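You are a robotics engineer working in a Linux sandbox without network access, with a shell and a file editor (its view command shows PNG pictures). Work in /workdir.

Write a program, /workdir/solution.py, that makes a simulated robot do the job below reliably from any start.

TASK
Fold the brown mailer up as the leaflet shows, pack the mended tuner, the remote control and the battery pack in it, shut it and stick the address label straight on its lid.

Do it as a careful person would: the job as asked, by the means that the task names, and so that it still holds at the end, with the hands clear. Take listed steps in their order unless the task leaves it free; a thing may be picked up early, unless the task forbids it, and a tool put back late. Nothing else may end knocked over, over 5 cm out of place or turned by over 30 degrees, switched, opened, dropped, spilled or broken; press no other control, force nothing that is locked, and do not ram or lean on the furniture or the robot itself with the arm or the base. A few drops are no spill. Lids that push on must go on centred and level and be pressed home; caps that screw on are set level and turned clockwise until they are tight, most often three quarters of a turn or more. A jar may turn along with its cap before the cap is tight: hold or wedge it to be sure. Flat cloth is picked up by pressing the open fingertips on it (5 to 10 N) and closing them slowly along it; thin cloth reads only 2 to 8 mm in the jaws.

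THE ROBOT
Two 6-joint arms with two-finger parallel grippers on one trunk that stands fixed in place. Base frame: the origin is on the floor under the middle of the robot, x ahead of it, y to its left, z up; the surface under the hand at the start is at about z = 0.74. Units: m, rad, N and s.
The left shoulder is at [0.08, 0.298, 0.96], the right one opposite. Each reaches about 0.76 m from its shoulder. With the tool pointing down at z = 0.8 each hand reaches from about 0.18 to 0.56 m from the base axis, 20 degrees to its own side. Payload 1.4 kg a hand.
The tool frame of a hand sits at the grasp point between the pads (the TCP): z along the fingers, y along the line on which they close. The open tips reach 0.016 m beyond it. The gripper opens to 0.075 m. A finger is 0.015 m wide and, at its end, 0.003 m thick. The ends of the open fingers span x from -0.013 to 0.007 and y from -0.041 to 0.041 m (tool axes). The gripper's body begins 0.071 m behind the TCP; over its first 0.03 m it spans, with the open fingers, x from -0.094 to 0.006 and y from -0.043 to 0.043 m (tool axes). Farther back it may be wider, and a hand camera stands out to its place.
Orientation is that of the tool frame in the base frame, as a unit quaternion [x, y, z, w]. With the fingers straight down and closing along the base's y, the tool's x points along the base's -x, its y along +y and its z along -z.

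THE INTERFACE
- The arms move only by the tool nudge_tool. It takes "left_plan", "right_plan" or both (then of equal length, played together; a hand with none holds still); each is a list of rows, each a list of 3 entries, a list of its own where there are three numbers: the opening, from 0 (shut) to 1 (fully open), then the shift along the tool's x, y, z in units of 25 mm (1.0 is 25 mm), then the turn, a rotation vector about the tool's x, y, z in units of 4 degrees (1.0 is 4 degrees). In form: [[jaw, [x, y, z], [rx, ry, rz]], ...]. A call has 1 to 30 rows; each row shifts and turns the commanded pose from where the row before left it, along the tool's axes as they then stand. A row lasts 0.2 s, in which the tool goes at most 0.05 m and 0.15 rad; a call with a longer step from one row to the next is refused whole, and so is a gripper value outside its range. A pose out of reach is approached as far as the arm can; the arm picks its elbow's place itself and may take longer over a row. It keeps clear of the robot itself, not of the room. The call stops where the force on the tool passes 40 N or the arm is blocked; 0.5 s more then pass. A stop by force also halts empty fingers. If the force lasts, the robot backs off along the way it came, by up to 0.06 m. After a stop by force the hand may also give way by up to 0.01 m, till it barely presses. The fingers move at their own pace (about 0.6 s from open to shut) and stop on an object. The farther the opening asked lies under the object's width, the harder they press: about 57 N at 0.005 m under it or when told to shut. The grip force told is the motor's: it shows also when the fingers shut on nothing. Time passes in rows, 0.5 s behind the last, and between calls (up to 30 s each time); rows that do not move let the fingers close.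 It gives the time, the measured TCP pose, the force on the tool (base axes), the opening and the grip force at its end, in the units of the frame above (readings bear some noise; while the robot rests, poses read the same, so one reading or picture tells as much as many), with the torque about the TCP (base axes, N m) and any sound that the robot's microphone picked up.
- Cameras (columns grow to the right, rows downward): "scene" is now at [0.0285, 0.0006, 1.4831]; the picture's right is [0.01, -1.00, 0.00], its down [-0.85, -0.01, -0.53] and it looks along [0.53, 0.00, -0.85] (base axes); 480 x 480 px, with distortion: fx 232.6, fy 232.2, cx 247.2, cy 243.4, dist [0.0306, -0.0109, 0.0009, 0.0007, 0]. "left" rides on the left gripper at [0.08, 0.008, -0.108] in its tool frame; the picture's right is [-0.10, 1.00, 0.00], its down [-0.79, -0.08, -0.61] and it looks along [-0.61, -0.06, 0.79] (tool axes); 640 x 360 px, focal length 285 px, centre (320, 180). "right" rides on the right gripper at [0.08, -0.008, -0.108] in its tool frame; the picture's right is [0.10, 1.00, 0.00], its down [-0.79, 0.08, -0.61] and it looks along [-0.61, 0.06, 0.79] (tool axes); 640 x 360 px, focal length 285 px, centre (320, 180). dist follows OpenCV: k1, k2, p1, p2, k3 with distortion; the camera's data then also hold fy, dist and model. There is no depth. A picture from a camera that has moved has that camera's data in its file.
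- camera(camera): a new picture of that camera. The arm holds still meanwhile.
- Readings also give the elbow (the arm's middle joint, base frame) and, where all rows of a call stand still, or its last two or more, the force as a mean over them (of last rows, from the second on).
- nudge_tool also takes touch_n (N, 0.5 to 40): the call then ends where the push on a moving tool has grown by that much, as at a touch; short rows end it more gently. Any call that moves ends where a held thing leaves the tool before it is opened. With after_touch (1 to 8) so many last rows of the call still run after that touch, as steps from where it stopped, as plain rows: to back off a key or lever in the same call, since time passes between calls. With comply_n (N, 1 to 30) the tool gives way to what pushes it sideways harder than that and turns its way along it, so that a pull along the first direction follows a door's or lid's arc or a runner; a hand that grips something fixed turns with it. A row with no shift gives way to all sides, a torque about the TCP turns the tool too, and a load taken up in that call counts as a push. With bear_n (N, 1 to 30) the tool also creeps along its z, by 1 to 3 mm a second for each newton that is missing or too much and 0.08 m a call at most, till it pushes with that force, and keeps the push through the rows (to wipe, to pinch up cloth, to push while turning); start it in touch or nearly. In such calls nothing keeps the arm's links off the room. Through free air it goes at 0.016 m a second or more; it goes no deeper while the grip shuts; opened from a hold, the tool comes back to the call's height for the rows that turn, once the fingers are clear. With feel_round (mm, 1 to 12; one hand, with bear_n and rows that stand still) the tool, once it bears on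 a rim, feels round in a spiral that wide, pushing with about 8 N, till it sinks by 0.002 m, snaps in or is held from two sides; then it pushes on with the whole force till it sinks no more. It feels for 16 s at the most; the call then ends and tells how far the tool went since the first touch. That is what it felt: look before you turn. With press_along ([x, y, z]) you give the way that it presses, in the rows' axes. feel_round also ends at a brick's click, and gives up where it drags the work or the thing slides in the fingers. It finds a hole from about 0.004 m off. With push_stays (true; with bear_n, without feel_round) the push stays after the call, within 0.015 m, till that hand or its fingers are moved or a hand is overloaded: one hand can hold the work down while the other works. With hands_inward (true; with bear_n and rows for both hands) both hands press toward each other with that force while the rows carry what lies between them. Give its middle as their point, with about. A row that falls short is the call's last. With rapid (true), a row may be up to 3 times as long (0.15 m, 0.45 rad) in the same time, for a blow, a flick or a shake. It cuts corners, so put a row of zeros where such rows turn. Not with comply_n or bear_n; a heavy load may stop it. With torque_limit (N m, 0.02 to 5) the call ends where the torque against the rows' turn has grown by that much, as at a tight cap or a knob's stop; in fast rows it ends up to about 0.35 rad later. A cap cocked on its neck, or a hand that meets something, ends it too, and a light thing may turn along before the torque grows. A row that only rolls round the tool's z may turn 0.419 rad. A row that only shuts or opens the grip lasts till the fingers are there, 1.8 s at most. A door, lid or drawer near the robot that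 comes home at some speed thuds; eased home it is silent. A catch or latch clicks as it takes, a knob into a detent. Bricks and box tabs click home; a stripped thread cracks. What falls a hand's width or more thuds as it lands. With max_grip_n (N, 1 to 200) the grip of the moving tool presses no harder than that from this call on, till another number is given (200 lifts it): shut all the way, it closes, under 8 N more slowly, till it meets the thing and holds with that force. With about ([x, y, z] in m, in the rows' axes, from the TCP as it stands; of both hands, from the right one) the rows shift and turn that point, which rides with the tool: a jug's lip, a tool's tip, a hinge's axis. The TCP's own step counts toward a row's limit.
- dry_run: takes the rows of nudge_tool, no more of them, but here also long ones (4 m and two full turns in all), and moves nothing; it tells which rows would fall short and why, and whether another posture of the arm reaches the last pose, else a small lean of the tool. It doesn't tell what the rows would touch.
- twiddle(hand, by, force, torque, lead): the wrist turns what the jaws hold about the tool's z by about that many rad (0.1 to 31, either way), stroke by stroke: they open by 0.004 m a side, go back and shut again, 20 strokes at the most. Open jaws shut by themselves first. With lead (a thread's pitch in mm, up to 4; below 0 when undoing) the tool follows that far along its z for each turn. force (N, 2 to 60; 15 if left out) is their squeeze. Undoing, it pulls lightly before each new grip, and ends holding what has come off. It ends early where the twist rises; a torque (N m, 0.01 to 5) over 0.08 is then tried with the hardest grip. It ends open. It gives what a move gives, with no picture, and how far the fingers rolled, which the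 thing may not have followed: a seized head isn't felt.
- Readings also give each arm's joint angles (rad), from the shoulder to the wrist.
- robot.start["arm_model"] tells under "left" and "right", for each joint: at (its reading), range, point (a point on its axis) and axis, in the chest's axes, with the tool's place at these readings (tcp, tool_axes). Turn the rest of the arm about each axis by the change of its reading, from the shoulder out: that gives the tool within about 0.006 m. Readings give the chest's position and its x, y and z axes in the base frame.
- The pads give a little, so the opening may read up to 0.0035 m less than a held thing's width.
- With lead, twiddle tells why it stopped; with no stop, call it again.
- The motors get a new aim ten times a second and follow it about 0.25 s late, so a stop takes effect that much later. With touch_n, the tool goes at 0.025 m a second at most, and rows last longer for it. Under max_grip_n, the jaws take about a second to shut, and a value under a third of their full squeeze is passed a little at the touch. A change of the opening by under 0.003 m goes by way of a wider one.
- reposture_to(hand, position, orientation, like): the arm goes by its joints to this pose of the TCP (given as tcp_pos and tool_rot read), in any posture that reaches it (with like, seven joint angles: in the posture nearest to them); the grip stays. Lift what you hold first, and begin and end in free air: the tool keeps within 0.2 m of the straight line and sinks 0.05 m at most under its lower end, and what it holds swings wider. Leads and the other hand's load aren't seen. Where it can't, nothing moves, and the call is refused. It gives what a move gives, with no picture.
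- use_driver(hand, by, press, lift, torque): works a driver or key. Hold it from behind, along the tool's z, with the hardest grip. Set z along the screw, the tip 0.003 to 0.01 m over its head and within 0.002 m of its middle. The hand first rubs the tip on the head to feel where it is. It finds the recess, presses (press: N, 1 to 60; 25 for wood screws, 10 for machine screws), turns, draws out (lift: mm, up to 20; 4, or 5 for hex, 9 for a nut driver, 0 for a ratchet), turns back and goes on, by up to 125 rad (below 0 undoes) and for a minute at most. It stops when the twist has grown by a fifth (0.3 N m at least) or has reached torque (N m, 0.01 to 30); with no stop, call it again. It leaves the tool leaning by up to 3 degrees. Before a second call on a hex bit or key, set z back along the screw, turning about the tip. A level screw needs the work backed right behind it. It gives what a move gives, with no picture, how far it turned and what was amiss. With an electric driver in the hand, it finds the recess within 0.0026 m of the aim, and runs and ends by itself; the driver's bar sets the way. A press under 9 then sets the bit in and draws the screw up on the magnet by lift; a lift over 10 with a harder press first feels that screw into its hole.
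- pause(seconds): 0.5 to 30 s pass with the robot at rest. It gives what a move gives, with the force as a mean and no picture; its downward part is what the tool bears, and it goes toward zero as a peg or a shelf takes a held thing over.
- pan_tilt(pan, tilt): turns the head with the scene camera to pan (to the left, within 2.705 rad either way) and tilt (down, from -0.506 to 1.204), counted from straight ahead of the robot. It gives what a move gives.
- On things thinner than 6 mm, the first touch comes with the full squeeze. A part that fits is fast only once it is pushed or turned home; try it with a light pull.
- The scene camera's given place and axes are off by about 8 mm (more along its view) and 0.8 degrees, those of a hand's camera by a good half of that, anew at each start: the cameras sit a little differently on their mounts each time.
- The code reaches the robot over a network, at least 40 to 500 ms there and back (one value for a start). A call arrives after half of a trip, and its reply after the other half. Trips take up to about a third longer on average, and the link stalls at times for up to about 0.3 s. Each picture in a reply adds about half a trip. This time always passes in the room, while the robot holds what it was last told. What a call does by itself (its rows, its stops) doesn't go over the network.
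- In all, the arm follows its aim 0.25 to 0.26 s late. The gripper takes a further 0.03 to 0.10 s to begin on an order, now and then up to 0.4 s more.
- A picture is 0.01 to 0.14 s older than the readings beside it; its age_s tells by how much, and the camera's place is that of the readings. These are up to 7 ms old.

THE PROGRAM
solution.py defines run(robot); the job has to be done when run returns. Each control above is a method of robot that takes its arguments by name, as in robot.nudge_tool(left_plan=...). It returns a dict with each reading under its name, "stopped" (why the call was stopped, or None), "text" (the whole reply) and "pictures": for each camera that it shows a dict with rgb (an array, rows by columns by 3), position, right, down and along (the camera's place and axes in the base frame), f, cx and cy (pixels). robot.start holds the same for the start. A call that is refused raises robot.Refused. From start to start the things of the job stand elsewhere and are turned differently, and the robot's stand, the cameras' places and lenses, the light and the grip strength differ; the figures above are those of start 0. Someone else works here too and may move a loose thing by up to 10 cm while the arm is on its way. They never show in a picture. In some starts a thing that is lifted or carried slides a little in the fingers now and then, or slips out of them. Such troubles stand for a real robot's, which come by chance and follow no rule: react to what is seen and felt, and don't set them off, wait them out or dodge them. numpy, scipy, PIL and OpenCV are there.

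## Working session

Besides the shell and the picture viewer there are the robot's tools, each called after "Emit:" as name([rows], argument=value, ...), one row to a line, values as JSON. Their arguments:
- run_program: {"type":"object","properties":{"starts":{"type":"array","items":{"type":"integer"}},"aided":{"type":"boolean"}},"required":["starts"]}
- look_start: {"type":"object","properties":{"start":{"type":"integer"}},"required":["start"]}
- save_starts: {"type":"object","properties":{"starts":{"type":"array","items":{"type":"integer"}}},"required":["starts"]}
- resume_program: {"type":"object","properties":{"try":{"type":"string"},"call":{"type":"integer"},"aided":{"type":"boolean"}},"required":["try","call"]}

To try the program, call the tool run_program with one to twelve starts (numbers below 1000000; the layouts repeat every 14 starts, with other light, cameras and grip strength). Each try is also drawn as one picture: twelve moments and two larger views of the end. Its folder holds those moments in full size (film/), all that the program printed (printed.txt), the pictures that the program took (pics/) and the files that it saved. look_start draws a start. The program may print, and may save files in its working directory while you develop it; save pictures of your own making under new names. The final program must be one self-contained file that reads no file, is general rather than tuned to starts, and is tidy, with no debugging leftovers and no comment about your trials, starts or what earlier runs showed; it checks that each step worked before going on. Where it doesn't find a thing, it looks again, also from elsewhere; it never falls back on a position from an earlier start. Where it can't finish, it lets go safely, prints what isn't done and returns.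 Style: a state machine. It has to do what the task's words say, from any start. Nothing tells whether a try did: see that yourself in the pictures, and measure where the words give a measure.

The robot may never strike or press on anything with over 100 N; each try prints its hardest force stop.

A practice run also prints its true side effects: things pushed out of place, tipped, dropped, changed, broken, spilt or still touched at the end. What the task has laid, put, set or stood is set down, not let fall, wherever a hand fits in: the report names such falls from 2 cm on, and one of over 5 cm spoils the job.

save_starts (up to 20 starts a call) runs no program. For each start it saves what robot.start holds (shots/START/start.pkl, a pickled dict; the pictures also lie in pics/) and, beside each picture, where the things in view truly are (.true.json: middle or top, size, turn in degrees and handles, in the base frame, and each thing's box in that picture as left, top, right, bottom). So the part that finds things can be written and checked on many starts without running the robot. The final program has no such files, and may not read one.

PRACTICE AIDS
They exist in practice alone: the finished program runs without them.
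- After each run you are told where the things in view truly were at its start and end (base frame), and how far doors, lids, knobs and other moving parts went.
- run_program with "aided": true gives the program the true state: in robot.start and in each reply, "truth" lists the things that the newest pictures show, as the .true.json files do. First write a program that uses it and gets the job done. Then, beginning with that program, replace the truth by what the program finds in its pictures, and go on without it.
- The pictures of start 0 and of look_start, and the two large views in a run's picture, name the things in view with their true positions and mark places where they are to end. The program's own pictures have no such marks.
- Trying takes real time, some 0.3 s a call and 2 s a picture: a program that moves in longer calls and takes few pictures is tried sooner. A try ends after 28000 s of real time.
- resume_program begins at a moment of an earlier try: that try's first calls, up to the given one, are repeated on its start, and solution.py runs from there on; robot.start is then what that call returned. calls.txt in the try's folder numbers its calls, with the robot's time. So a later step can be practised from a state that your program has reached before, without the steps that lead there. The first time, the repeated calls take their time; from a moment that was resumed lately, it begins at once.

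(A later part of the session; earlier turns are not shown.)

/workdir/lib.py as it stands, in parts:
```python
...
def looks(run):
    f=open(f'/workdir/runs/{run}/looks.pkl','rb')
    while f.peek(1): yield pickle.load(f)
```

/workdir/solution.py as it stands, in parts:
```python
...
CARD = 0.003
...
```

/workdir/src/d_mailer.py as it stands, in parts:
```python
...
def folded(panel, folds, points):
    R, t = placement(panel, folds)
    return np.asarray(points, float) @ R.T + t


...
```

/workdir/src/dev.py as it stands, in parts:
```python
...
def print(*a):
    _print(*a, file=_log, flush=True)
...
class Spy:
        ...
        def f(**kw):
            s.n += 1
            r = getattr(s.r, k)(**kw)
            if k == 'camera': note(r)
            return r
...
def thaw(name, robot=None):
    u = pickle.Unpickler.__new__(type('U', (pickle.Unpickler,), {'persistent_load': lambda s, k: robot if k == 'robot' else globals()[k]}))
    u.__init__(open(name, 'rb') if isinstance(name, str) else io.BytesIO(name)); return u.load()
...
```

View /workdir/v/a.png

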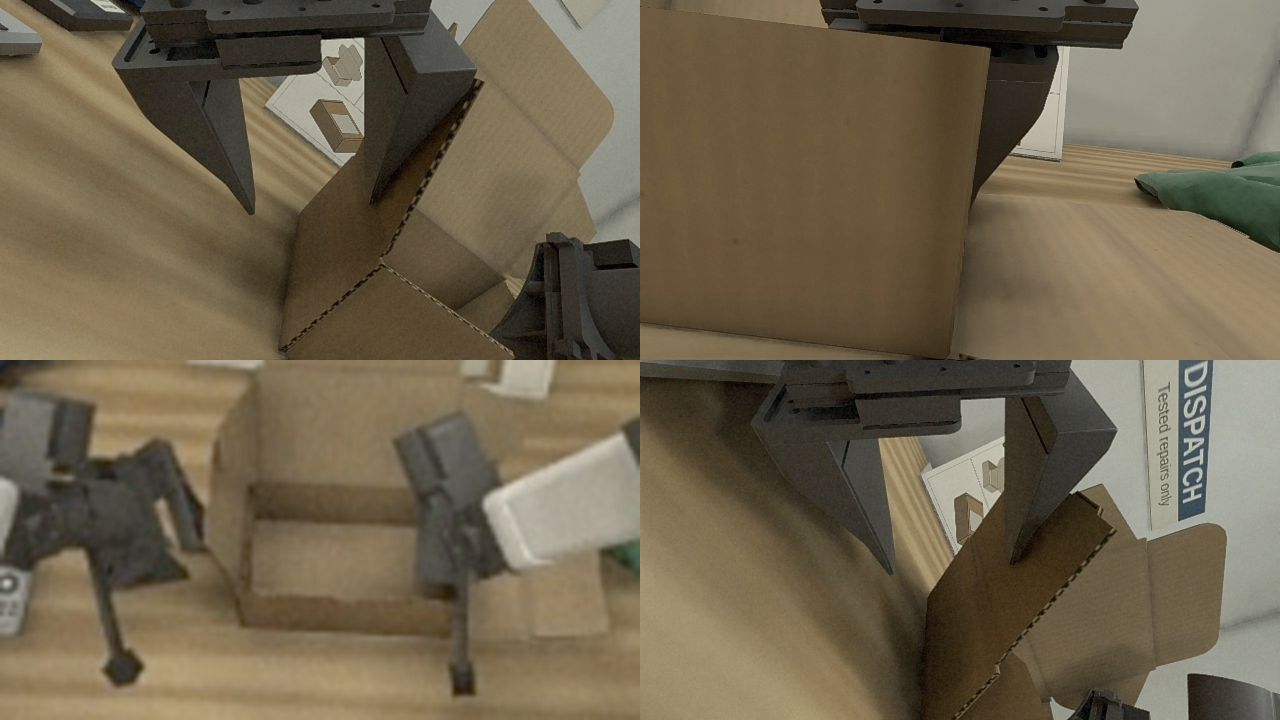

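```bash
cd /workdir && cat > /tmp/t.py <<'E'
import sys,glob; sys.path.insert(0,'/workdir')
from tv import *
for d in sorted(glob.glob('runs/%s_*'%sys.argv[1])):
    r=os.path.basename(d); s=''
    for n,tag,b in looks(r):
        if tag in('square_back_wall+27','raise_side+22','roll_side+17'):
            j=thaw(b)[0]; a=j.rolling_hand
            s+=' %s%s %.0f(%.0f,%.0f)'%(a.hand[0],tag[:2],1e3*folded(('wing',a.side),j.folds,(0.195,a.side*0.157,CARD))[0],j.folds['back']+j.folds['lid'],j.folds['wing',a.side])
    print(r[:3],r[9:],s)
E
(python3 /tmp/t.py 105 > /tmp/a.txt & python3 /tmp/t.py 106 > /tmp/b.txt; wait; cat /tmp/a.txt /tmp/b.txt | cut -c1-110); cat src/k_label.py; awk '/^## turn_parcel/{p=1} p{print}' runs/106_start75/log.txt | grep -E "FIND|LOOK|##" | cut -c1-140
```

```text
105 56  lsq 78(81,-3) lra 77(82,-2) lro 71(82,3) rra 81(79,0) rro 79(78,0)
105 57 
105 58  lsq 77(87,-4) lra 68(88,-1) lro 63(87,3) rra 72(85,-1) rro 74(83,-2)
105 59  lsq 72(87,-2) lra 69(86,1) lro 69(87,2) rra 68(86,1) rro 68(86,1)
105 61  lsq 70(85,-0) lra 67(85,2) lro 63(85,4) rra 70(83,0) rro 71(83,1)
105 62  lsq 68(89,-1) lra 67(87,3) lro 67(87,3) rra 66(88,1) rro 65(89,-0)
105 63  lsq 70(90,-5) lra 68(91,-3) lro 63(91,1) rra 71(88,-0) rro 65(89,2)
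105 64  lsq 75(79,-1) lra 74(79,-2) lro 74(77,-0) rra 73(80,-0) rro 75(80,-1)
105 65  lsq 67(86,2) lra 68(86,-0) lro 65(87,1) rra 67(87,0) rro 70(86,1)
105 66  lsq 72(83,0) lra 72(82,2) lro 69(81,4) rra 75(83,-2) rro 74(84,-0)
105 68  lsq 66(87,0) lra 65(86,3) lro 67(85,-0) rra 82(76,2) rro 83(75,1)
105 69  lsq 74(85,-3) lra 75(84,-4) lro 75(84,-4) rra 72(86,-1) rro 68(86,3)
106 57  lsq 69(86,1) lra 69(86,2) lro 67(87,3) rra 68(88,-0) rro 67(87,1)
106 64  lsq 75(82,-3) lra 74(80,-2) lro 70(78,1) rra 76(79,-1) rro 75(79,-0)
106 68  lsq 74(81,0) lra 72(80,1) lro 75(79,-0) rra 84(74,1) rro 81(73,2)
106 70  lsq 73(86,-4) lra 72(85,-3) lro 66(85,0) rra 86(75,-2) rro 85(75,1)
106 71  lsq 72(84,-2) lra 69(85,-2) lro 69(83,-2) rra 88(78,-3) rro 84(77,-1)
106 72  lsq 72(85,-2) lra 72(84,-1) lro 68(84,0) rra 70(83,-1) rro 70(82,-1)
106 73  lsq 73(85,-3) lra 75(83,-5) lro 74(82,-3) rra 67(84,2) rro 67(84,1)
106 74  lsq 74(84,-2) lra 71(84,0) lro 70(84,0) rra 80(80,3) rro 79(80,1)
106 75  lsq 71(86,0) lra 68(85,3) lro 64(85,5) rra 74(83,-1) rro 73(83,1)
106 76  lsq 76(86,-5) lra 70(84,-2) lro 70(83,-2) rra 68(85,-0) rro 69(85,-1)
106 77  lsq 62(94,-3) lra 62(93,-2) lro 55(93,3) lsq 61(86,-1)
106 81  lsq 77(82,-4) lra 70(81,1) lro 68(81,3) rra 73(79,2) rro 72(79,2)


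# ---------------------------------------------------------------- the address label

FEEDER_TOP = TABLE + 0.075
LID_TOP = 0.078
LABEL_BEND = -0.0167  # from the label's middle to where it bends when its lip is lifted
LAID_PART = Thing("laid part of the label", 0.066, 0.1, 0.0, "white")
LABEL_PLACE = vec(0.002, -0.02, LID_TOP)
SCOOP = ((18, 0.027), (30, 0.027), (45, 0.029), (65, 0.032))  # the lip's angle, and the finger's distance from the bend


def by_lip(label, hand, deg, slope, jaw=0.0, by=(0, 0, 0), radius=0.032):
    """The lower finger under a corner of a label's lip, which is lifted by deg; hand is 1 for the left corner and -1 for the right one."""
    R = label.R @ rot(Y, slope) @ ori(0, 90, 90 * hand)
    pad = vec(LABEL_BEND - radius * cosd(deg), 0.04 * hand, radius * sind(deg)) + jaw / 2 * vec(sind(slope), 0, cosd(slope))
    return Pose(label.out(pad + by) + 0.014 * R[:, 2], R, jaw)


class Label(Lid):
    peeled_from = None  # the label's frame on the feeder, while the right hand should be holding it
    label_corner, label_is_laid, label_is_straight = 1, False, False

    def turn_parcel(self):
        self.drag(self.labelling_place, 0.0, 0.07, LID_TOP)
        self.park()
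        return "press_label" if self.label_is_laid else "peel_label"

    def on_feeder(self, view, near):
        """The label's frame, its lip toward -u, or None if the feeder does not hold it."""
        frame, match = find_thing(view, LABEL, near, 0.12, 45)
        if match < LABEL.sure:
            return None
        strip, black = np.mgrid[0.058:0.085:5j, -0.04:0.04:9j, 0:1].T[0], colour_layers(view)["black"]
        ways = [Frame(frame.o, wrap(frame.yaw + turn)) for turn in (0, 90, 180, 270) if abs(wrap(frame.yaw + turn)) < 75]
        return max(ways, key=lambda way: view.warp(way.out(strip), black).mean())

    def view_feeder(self, near):
        self.move({self.right: self.viewpoint(self.right, near.o + 0.04 * X, 0, -20, 0, 0.24)}, speed=0.18)
        return self.on_feeder(self.look(self.right), near)

    def peel_label(self):
        """The right hand scoops up a corner of the label's lip, pinches it and pulls, rolling a little so that it peels from that corner."""
        right = self.right
        label = self.view_feeder(self.seek(LABEL, right, FEEDER_TOP))
        require(label, "the label is not on its feeder")
        farther = 1 if label.yaw < 0 else -1
        pinch = by_lip(label, farther, 70, 70)
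        hand = self.label_corner = farther if right.solve(pinch.p, pinch.R, right.facing(pinch.p))[1] < 0.001 else -farther
        slope = np.interp(by_lip(label, hand, 0, 90).p[0], (0.22, 0.25), (82, 70))  # steeper beside the beam
        self.move({right: by_lip(label, hand, 10, slope, 0.04, (-0.01, 0, 0.05))}, speed=0.18, max_grip_n=200)
        self.move(*[{right: by_lip(label, hand, 10, slope, 0.04, (-0.014, 0, z))} for z in (0.025, 0.005)], speed=0.05)
        self.move(*[{right: by_lip(label, hand, deg, slope, 0.04, radius=radius)} for deg, radius in SCOOP], speed=0.03)
        self.move({right: by_lip(label, hand, slope, slope)}, speed=0.02, rest=3)
        self.peeled_from = label
        self.move({right: by_lip(label, hand, 78, 78).but(push=4 * Z)}, speed=0.04)
        taut = right.now
        for rolls in ((1, 2, 3, 4, 5), (5, 7, 9), (9, 12), (12, 16)):
            for roll in rolls:
                pull = np.interp(roll, (1, 5, 16), (6, 10, 14))
                self.move({right: Pose(taut.p, rot(label.R[:, 0], hand * roll) @ taut.R, 0.0, label.R @ vec(-0.2 * pull, 0.5 * roll * hand, pull))}, speed=0.04)
            self.move({right: taut.but(0.02 * Z)}, speed=0.04)
            if right.now.p[2] > taut.p[2] + 0.009:
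                self.move({right: taut.but(0.1 * Z)})
                return "lay_label"
        self.peeled_from = None
        raise Failed("the label does not come off its feeder")

    def check_feeder(self):
        """The fingers cannot feel the label, so the head looks whether it has left the feeder."""
        if find_thing(self.look(), LABEL, self.peeled_from, 0.04, 30)[1] < 1:
            return "lay_label"
        self.peeled_from = None
        return "peel_label"

    def on_label(self, u, v, z=0.0, jaw=0.0):
        return self.at(LABEL_PLACE + [u, v, z], ori(-75, 40), jaw)

    def lay_label(self):
        """The label is laid on the lid far edge first, straightened by sight and pressed on by the left hand."""
        left, right = self.both

        def held(x, z):
            return {right: by_lip(aim, self.label_corner, 45, 45, by=(x, 0, z))}

        self.move({left: self.on_label(0.025, 0.07, 0.06, JAW_MAX)}, speed=0.2)
        self.locate()
        aim = Frame(self.box.out(LABEL_PLACE), self.box.yaw)
        self.move(held(0.0, 0.13), held(0.02, 0.08))
        self.move(*[held(x, z) for x, z in ((0.032, 0.056), (0.026, 0.046), (0.012, 0.032), (0.003, 0.016), (0, 0.003))], speed=0.03)
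        wanted = Frame(aim.out(-LABEL_BEND * X), aim.yaw)
        for _ in range(4):
            seen, match = find_thing(self.look(left), LAID_PART, wanted, 0.03, 20)
            require(match > 0.7 or self.visits["check_feeder"], "the label is not in the fingers")
            if match < 0.7 or abs(seen.yaw - wanted.yaw) < 1.2 and np.linalg.norm(seen.o - wanted.o) < 0.006:
                break
            aim = Frame(wanted.out(seen.into(aim.o)), aim.yaw + wanted.yaw - seen.yaw)
            self.move(held(0, 0.003), speed=0.02)
        self.move({left: self.on_label(0.02, 0, 0.03)})
        self.peeled_from, self.label_is_laid = None, True
        self.hold_down(left, self.on_label(0.02, 0), 5)
        self.move({right: by_lip(aim, self.label_corner, 45, 45, 0.012, (0, 0, 0.004))}, speed=0.03, rest=3)
        self.move({right: by_lip(aim, self.label_corner, 42, 45, 0.012, radius=0.064)}, speed=0.03)
        self.move({right: by_lip(aim, self.label_corner, 60, 55, 0.012, radius=0.104)})
        self.let_up(left)
        self.move({right: right.goal.but(vec(0, -0.1, 0.02))}, {right: self.parked(right)}, speed=0.2)
        return "press_label"

    def label_on_lid(self):
        """The label's frame on the lid as the left hand sees it, or None."""
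        place = Frame(self.box.out(LABEL_PLACE), self.box.yaw)
        self.move({self.left: self.viewpoint(self.left, place.out((0, -0.04, 0)), -15, -10, 0, 0.24)})
        self.locate()
        frame, match = find_thing(self.look(self.left), LABEL, place, 0.06, 45)
        return frame if match > 1.1 else None

    def press_label(self):
        left, label = self.left, self.label_on_lid()
        require(label, "the label is not on the lid")
        for u, v in np.mgrid[0.033:-0.033:3j, -0.033:0.033:3j].reshape(2, -1).T:
            dab = Pose(label.out((u, v, 0)), self.box.R @ ori(-75, 35))
            self.move({left: dab.but(0.015 * Z)}, rest=0)
            self.move({left: dab}, {left: dab.but(push=-4 * Z)}, speed=0.03)
            self.move({left: dab}, {left: dab.but(0.015 * Z)}, rest=0)
        label = self.label_on_lid()
        require(label, "the label did not stay on the lid")
        self.label_is_straight = abs(wrap(label.yaw - self.box.yaw, 90)) < 5
        self.park()
        return "done"
## turn_parcel call 576 t 865 14:09:32
   LOOK#581 drag+13 q0.45 0.3s mv(8,-1,-5) T=80/87 rw=90/96
   LOOK#589 drag+20 q0.50 0.2s mv(6,1,-8) err(1,-0,0.4) rw=90/96
   LOOK#594 drag+13 q0.53 0.2s mv(1,-0,0) err(2,-0,0.5) rw=90/96
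   LOOK#603 drag+20 q0.52 0.3s mv(6,1,-7) err(1,-1,-0.0) rw=90/96
   LOOK#608 drag+13 q0.51 0.3s mv(2,-1,0) err(2,-1,0.1) rw=90/96
   LOOK#618 drag+20 q0.50 0.3s mv(7,0,-6) err(2,0,0.6) rw=90/96
## peel_label call 619 t 916 14:10:56
   FIND addres scene m1.46 [ 348. -390.] -2.5 err(4,-5,0.5) z0.815 t0
   FIND addres right m1.71 [ 341. -386.] -2.5 err(-3,-1,0.5) z0.815 t0
## lay_label call 636 t 944 14:11:32
   LOOK#641 lay_label+8 q0.48 0.2s mv(-3,0,-0) rw=90/96
   FIND laid p left m1.32 [478. -79.] 15.8 
   FIND laid p left m1.30 [481. -70.] 17.3 
   FIND laid p left m1.30 [474. -73.] 14.8 
## press_label call 660 t 981 14:12:40
   LOOK#666 label_on_lid+4 q0.50 0.2s mv(-1,-3,-1) rw=90/96
   FIND addres left m1.76 [455. -73.] 9.8 err(1,-2,-0.2) z0.814 t2
   LOOK#699 label_on_lid+4 q0.52 0.2s mv(0,-0,0) rw=90/96
   FIND addres left m1.74 [453. -73.] 9.1 err(-1,-2,-0.9) z0.814 t2
## done call 701 t 1038 14:13:48 {} ['the address label is not stuck straight on the lid']
```

```bash
cd /workdir; ls; wc -l src/[a-z]_*.py; ls runs | tail -15
```

```text
build.sh
clear.py
crop.py
dup.py
ed.py
ends.sh
fm.py
fw.py
gd.py
gm.py
hist.py
last.sh
latch.py
lean.sh
lg.sh
lib.py
lk.py
low.py
mock.py
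mont.py
old
ov.py
ow.py
pic.py
pics
pv.py
reach.py
runs
scan.py
seg.sh
shots
sm.sh
solution.py
src
st.py
start0
sv.py
t_cal.py
t_cal2.py
t_cal3.py
t_cal4.py
t_dry.py
t_rect.py
t_scene.py
te.py
tf.py
ti.py
tt.py
tv.py
tw.py
v
wb.py
   355 src/a_motion.py
    43 src/b_cam.py
   271 src/c_blank.py
    50 src/d_mailer.py
   196 src/d_track.py
    53 src/d_wares.py
   178 src/e_bench.py
   199 src/g_walls.py
   228 src/h_sides.py
   295 src/i_goods.py
   150 src/j_lid.py
   129 src/k_label.py
   104 src/z_machine.py
  2251 total
105_start66
105_start68
105_start69
106_start57
106_start64
106_start68
106_start70
106_start71
106_start72
106_start73
106_start74
106_start75
106_start76
106_start77
106_start81
```

```bash
cd /workdir; cat src/j_lid.py; cat src/z_machine.py
```

```text
# ---------------------------------------------------------------- shutting the lid

SHUT = {"back": 88.5, "lid": 93, "tuck": 86, LEFT_WING: 90, RIGHT_WING: 90}
WING_CLAMP = 0.012  # an opening in which the wing's spring holds the lid, and from which the wing springs back square


class Lid(Goods):
    def by_tuck(self, deg, jaw=0.0, out=0.0, down=0.0):
        """The left hand's pinch on its end of the tuck flap."""
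        pose = self.on("tuck", {**self.folds, "tuck": max(deg, 0)}, (0.292 + out * sind(30), 0.064 + out * cosd(30), CARD / 2), ori(-120, 90, -90), jaw)
        return {self.left: pose.but(push=-down * Z)}

    def cup(self, arm, lid, v, ahead=0.036, behind=0.0, inward=0.0, closing=0.0):
        """The fingers round the lid's side edge, one behind the lid and one ahead of it, against the wing."""
        s = arm.side
        return self.on("lid", {"back": self.folds["back"], "lid": lid}, (0.212, s * v, (ahead - behind) / 2),
                       ori(-s * 106, 90, -s * 90), ahead + behind, (0, -s * inward, closing))

    def bend_lid_wings(self):
        """Each hand takes its wing; one holds the lid while the other bends its wing far in."""
        left, right = self.both

        def wing(arm, deg, jaw=0.0, out=0.0, down=0.0):
            return {arm: self.by_wing(arm, self.folds["back"], self.folds["lid"], deg, 45, jaw, -down * Z, out, 0.216)}

        def as_they_stand(jaw, out=0.0):
            return {**wing(left, self.folds[LEFT_WING], jaw, out), **wing(right, self.folds[RIGHT_WING], jaw, out)}

        if self.folds[RIGHT_WING] < 35:
            self.move({right: self.at((-0.04, -0.22, 0.13), ori(0, 38), 0.04)}, speed=0.2)
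            self.carry_tray(self.closing_place)
        self.move({arm: self.at((-0.01, arm.side * 0.23, 0.16), ori(-arm.side * 60, 45), 0.05) for arm in self.both}, speed=0.2)
        if min(self.folds[panel] for panel in WINGS) < 52:
            self.move(as_they_stand(0.05, 0.06), speed=0.15)
            self.locate("lid", *WINGS)
            self.move(as_they_stand(0.05, 0.05), as_they_stand(0.05), speed=0.08)
            self.grip(self.both, 0.0, 60, rest=5)
            require(all(holds(arm, ONE_CARD) for arm in self.both), "a wing is not between the fingers")
            self.folds.update(back=88, lid=6)
            self.box = Frame(self.closing_place.o + 0.022 * X, self.closing_place.yaw)
            self.move(*[{**wing(left, deg, down=2), **wing(right, 20, down=2)} for deg in (35, 70, 95, 125)], speed=0.06)
            self.move(*[wing(left, deg, down=2) for deg in (95, 66)], *[wing(right, deg, down=2) for deg in (45, 70, 95, 125)], speed=0.06)
            self.folds.update(dict.fromkeys(WINGS, 62))
            self.move(wing(right, 95), as_they_stand(0.0), speed=0.08)
            self.grip(self.both, 0.03, rest=4)
            self.move(as_they_stand(0.03, 0.06))
            self.folds.update(back=86, lid=0)
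        return "bend_tuck"

    def bend_tuck(self):
        left, right = self.both
        self.move({**self.by_tuck(self.folds["tuck"], 0.05, 0.07), right: self.cup(right, self.folds["lid"], 0.17)})
        self.locate("lid", "tuck", *WINGS)
        require(min(self.folds[panel] for panel in WINGS) > 45, "the lid's wings do not stay bent")
        if self.folds["tuck"] < 28:
            self.move(self.by_tuck(self.folds["tuck"], 0.05, 0.05), self.by_tuck(self.folds["tuck"], 0.05), speed=0.08)
            self.grip([left], 0.0, 60, rest=5)
            require(holds(left, ONE_CARD), "the tuck flap is not between the fingers")
            self.folds.update(back=88, lid=3)
            self.move(*[self.by_tuck(deg, down=3) for deg in np.linspace(self.folds["tuck"], 88, 5)], speed=0.06)
            self.move(self.by_tuck(65, down=1), self.by_tuck(42), speed=0.08)
            self.grip([left], 0.03, rest=4)
            self.move(self.by_tuck(42, 0.03, 0.08))
            self.folds.update(back=86, lid=0, tuck=38)
        return "lower_lid"

    def lower_lid(self):
        """Both hands push the wings in and lower the lid till the wings are between the side walls; the right one then clamps its wing to the lid."""
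        left, right = self.both

        def cups(lid, v, **more):
            return {arm: self.cup(arm, lid, v, **more) for arm in self.both}

        self.move(cups(self.folds["lid"], 0.165, behind=0.03))
        self.locate("lid", "tuck")
        require(self.folds["tuck"] > 22, "the tuck flap does not stay bent")
        lid = self.folds["lid"]
        self.move(cups(lid, 0.13, behind=0.03))
        self.move(cups(lid, 0.1, behind=0.03, inward=1), cups(lid, 0.082, behind=0.02, inward=2), cups(lid + 2, 0.07, behind=0.002, inward=3), speed=0.04)
        self.folds["back"] = 89
        self.move(*[cups(deg, 0.069, inward=3, closing=1.4) for deg in np.linspace(min(lid + 10, 50), 50, 4)], speed=0.04)
        self.move({right: self.cup(right, 50, 0.066, WING_CLAMP, inward=3, closing=1.4)}, speed=0.02, rest=4, max_grip_n=60)
        self.box = Frame(self.box.out((-0.012, 0, 0)), self.box.yaw)
        self.move({left: self.cup(left, 50, 0.1), right: self.cup(right, 50, 0.066, WING_CLAMP).but(push=-1.5 * Z)}, {left: self.cup(left, 50, 0.15)}, speed=0.05)
        self.folds.update({"lid": 50, LEFT_WING: 86, RIGHT_WING: 156})
        return "tuck_in"

    def tuck_in(self):
        """The left fingers, astride the lid's front crease, fold the flap under and lead it in behind the front wall."""
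        left, right = self.both

        def ridge(lid, tuck, on_flap, on_lid, load=0.0, flap_gap=0.0, lid_gap=0.0, down=0.0):
            folds = {"back": 90, "lid": lid, "tuck": tuck}
            a, b = folded("tuck", folds, (0.262 + on_flap, -0.02, -0.001 - flap_gap)), folded("lid", folds, (0.262 - on_lid, -0.02, -0.002 - lid_gap))
            force, span = load * 0.2 / on_flap * placement("tuck", folds)[0][:, 2], b - a
            R = rot(Y, -np.degrees(np.arctan2(span[2], span[0]))) @ ori(-90, 35)
            return {left: self.at((a + b) / 2, R, np.linalg.norm(span), force - down * Z),
                    right: self.cup(right, lid, 0.066, WING_CLAMP).but(push=-self.box.R @ force * (1, 1, 0.6) - 1.5 * Z)}

        self.move({left: self.at((-0.02, 0.15, 0.18), ori(-90, 60), 0.06)}, speed=0.15)
        self.locate("lid", LEFT_WING)
        require(self.folds["lid"] > 35 and self.folds[LEFT_WING] > 72, "the lid's wings are not between the side walls")
        self.folds["back"] = 89
        self.move(ridge(50, 38, 0.048, 0.015, 0, 0.02, 0.02), speed=0.15)
        self.move(ridge(50, 38, 0.048, 0.015, lid_gap=0.008), speed=0.05)
        self.move(ridge(50, 60, 0.048, 0.02, 0.5, lid_gap=0.008), ridge(50, 80, 0.046, 0.025, 0.9, lid_gap=0.008), speed=0.04)
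        self.move(ridge(52, 100, 0.042, 0.032, 1.0), ridge(55, 120, 0.038, 0.035, 0.4), speed=0.04)
        self.move(ridge(68, 112, 0.038, 0.035, down=2), speed=0.04)
        self.move({right: self.cup(right, 68, 0.068, 0.016)}, rest=3)
        self.move({right: self.cup(right, 68, 0.14, 0.016)}, speed=0.06)
        self.move({left: ridge(69, 96, 0.03, 0.035)[left].but(jaw=0.058, push=-3 * Z)}, rest=3, max_grip_n=200)
        self.folds.update({"lid": 69, "tuck": 95, RIGHT_WING: 90})
        return "press_lid"

    def on_lid(self, deg, down=0.0, above=0.0):
        return {self.left: self.at(folded("lid", {"back": 90, "lid": deg}, (0.227, 0, -0.003)) + above * Z, ori(-90, 35), 0.06, -down * Z, 1)}

    def press_lid(self):
        self.move(self.on_lid(80, 3), self.on_lid(90, 4), self.on_lid(90, 9), speed=0.03)
        self.move(self.on_lid(90), self.on_lid(90, above=0.03), speed=0.04)
        self.move({arm: self.at((-0.04, arm.side * 0.12, 0.16), ori(-arm.side * 50, 25), JAW_MAX) for arm in self.both})
        self.match_mailer({"back": 6, "lid": 18}, [self.folds | SHUT, self.folds | SHUT | {"lid": 60, "tuck": 58}])
        require(self.is_shut(), "the lid does not stay shut")
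        return "finish_lid"

    def is_shut(self):
        return self.folds["back"] + self.folds["lid"] > 174

    def finish_lid(self):
        self.fast |= SHUT
        return "turn_parcel"

    def return_to_lid(self):
        self.move(self.on_lid(self.folds["lid"], above=0.05), speed=0.18)
        self.move(self.on_lid(self.folds["lid"]), speed=0.04)
        return "press_lid"

    def lift_lid(self):
        """A lid that has come down with its flap outside is lifted by the flap."""
        def under_flap(lid, v, gap):
            return {self.left: self.at(folded("tuck", {**self.folds, "lid": lid}, (0.305, v, CARD + gap)), ori(-90, 70))}

        lid = self.folds["lid"]
        self.move(under_flap(lid, 0.15, 0.012))
        self.move(under_flap(lid, 0.06, 0.012), under_flap(lid, 0.06, 0.003), under_flap(35, 0.06, 0.003), speed=0.05)
        self.move(under_flap(42, 0.16, 0.012))
        self.folds["lid"] = 44
        return "assess"


# ---------------------------------------------------------------- the state machine
# Each state is a method that gives the name of the next one. A state that fails leads to release and assess,
# which go back to the state that fits what is seen.

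MOST_VISITS, MOST_FAILURES, MOST_FAILURES_IN_ALL = 20, 5, 14
CARRYING_PANELS = ("front", "back", "lid", *[(name, s) for name in ("outer", "top") for s in (1, -1)])


class Job(Label):
    surveyed = False

    def step(self, state):
        self.visits[state] += 1
        try:
            require(self.visits[state] <= MOST_VISITS, "it gets no further")
            return getattr(self, state)()
        except (Failed, ValueError, self.robot.Refused) as trouble:
            print(f"{state}: {trouble}")
        self.failures[state] += 1
        if state == "give_up":
            return "done"
        return "release" if self.failures[state] < MOST_FAILURES and sum(self.failures.values()) < MOST_FAILURES_IN_ALL else "give_up"

    def survey(self):
        first_view = self.find_blank()
        self.measure_arms()
        view = self.measure_head(first_view)
        self.goods = {thing: self.seek(thing, self.left, TABLE, view) for thing in BERTHS}
        self.map_table(view)
        self.choose_places()
        self.surveyed = True
        return "make_room"

    def release(self):
        """The hands ease off, let go of all but the label, back away and park; one that holds the mailer goes last."""
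        for arm in self.both:
            arm.aim_is_reading(self.reply)
            arm.q_goal, arm.goal = arm.q.copy(), arm.now
        self.agree_on_aims()
        if self.carried:
            with suppress(Failed):
                self.take_back()
        for arm in sorted(self.both, key=lambda arm: holds(arm, (ONE_CARD[0], THREE_CARDS[1]))):
            if np.linalg.norm(arm.goal.p - self.parked(arm).p) > 0.05:
                jaw = 0.0 if self.peeled_from and arm is self.right else min(arm.width + 0.025, JAW_MAX)
                self.move({arm: arm.goal.but(jaw=jaw)}, rest=4, lead=0, max_grip_n=200)
                back = arm.goal.but(0.005 * Z - 0.08 * arm.goal.R[:, 2])
                self.move({arm: back}, {arm: back.but(np.clip(TABLE + 0.18 - back.p[2], 0.01, 0.07) * Z)}, speed=0.06)
                self.move(*[{arm: pose} for pose in arm.by_joints(self.parked(arm).but(jaw=jaw))])
        return "check_feeder" if self.peeled_from else "assess" if self.surveyed else "survey"

    def assess(self):
        """All cameras look how far the mailer is folded, now that its panels are free to spring back."""
        sprung = {panel: min(deg, 75 if panel in WINGS or "ear" in panel[0] else 45) for panel, deg in self.folds.items()}
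        guesses = [dict(self.folds), sprung, {**sprung, "back": min(self.folds["back"], 70)}]
        with suppress(Failed):
            self.match_mailer({}, guesses)
        turn = 60 - 12 * ((self.visits["assess"] - 1) % 3)
        self.move({arm: Pose(self.box.o + (-0.04, arm.side * 0.27, 0.17), ori(-arm.side * turn, 25), JAW_MAX) for arm in self.both}, speed=0.2)
        self.match_mailer(dict.fromkeys(CARRYING_PANELS, 50), guesses)
        self.match_mailer({panel: 8 if panel in CARRYING_PANELS else 20 if panel in WINGS and self.goods else 70 for panel in HINGED}, [self.folds])
        self.park()
        return self.folding_state() if self.rolling_hand else self.closing_state()

    def folding_state(self):
        arm, folds = self.rolling_hand, self.folds
        if folds["outer", arm.side] > 80 and folds["top", arm.side] + folds["inner", arm.side] > 150:
            return "finish_side" if self.clicks >= (2 if self.failures["latch_side"] < 2 else 1) else "retake_side"
        if arm is self.right:
            return "change_sides"
        return "retake_wing" if folds["back"] + folds["lid"] > 12 else "make_room"

    def closing_state(self):
        if self.goods:
            return "reach_in" if self.lies_at(self.packing_place, 0.025, 8) else "turn_tray"
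        if self.is_shut():
            return "finish_lid"
        if self.folds["lid"] < 54:
            return "bend_lid_wings"
        return "return_to_lid" if folded("tuck", self.folds, 0.329 * X)[0] > -0.075 else "lift_lid"

    def give_up(self):
        self.release()
        return "done"

    def left_undone(self):
        if self.rolling_hand:
            yield "the mailer is not folded up"
        for thing in self.goods:
            yield f"the {thing.name} is not packed"
        if "lid" not in self.fast:
            yield "the lid is not shut"
        if not self.label_is_straight:
            yield "the address label is not stuck straight on the lid"


def run(robot):
    job, state = Job(robot), "survey"
    while state != "done":
        state = job.step(state)
    undone = list(job.left_undone())
    print("Not done: " + "; ".join(undone) if undone else "The mailer is folded, packed, shut and labelled.")
```

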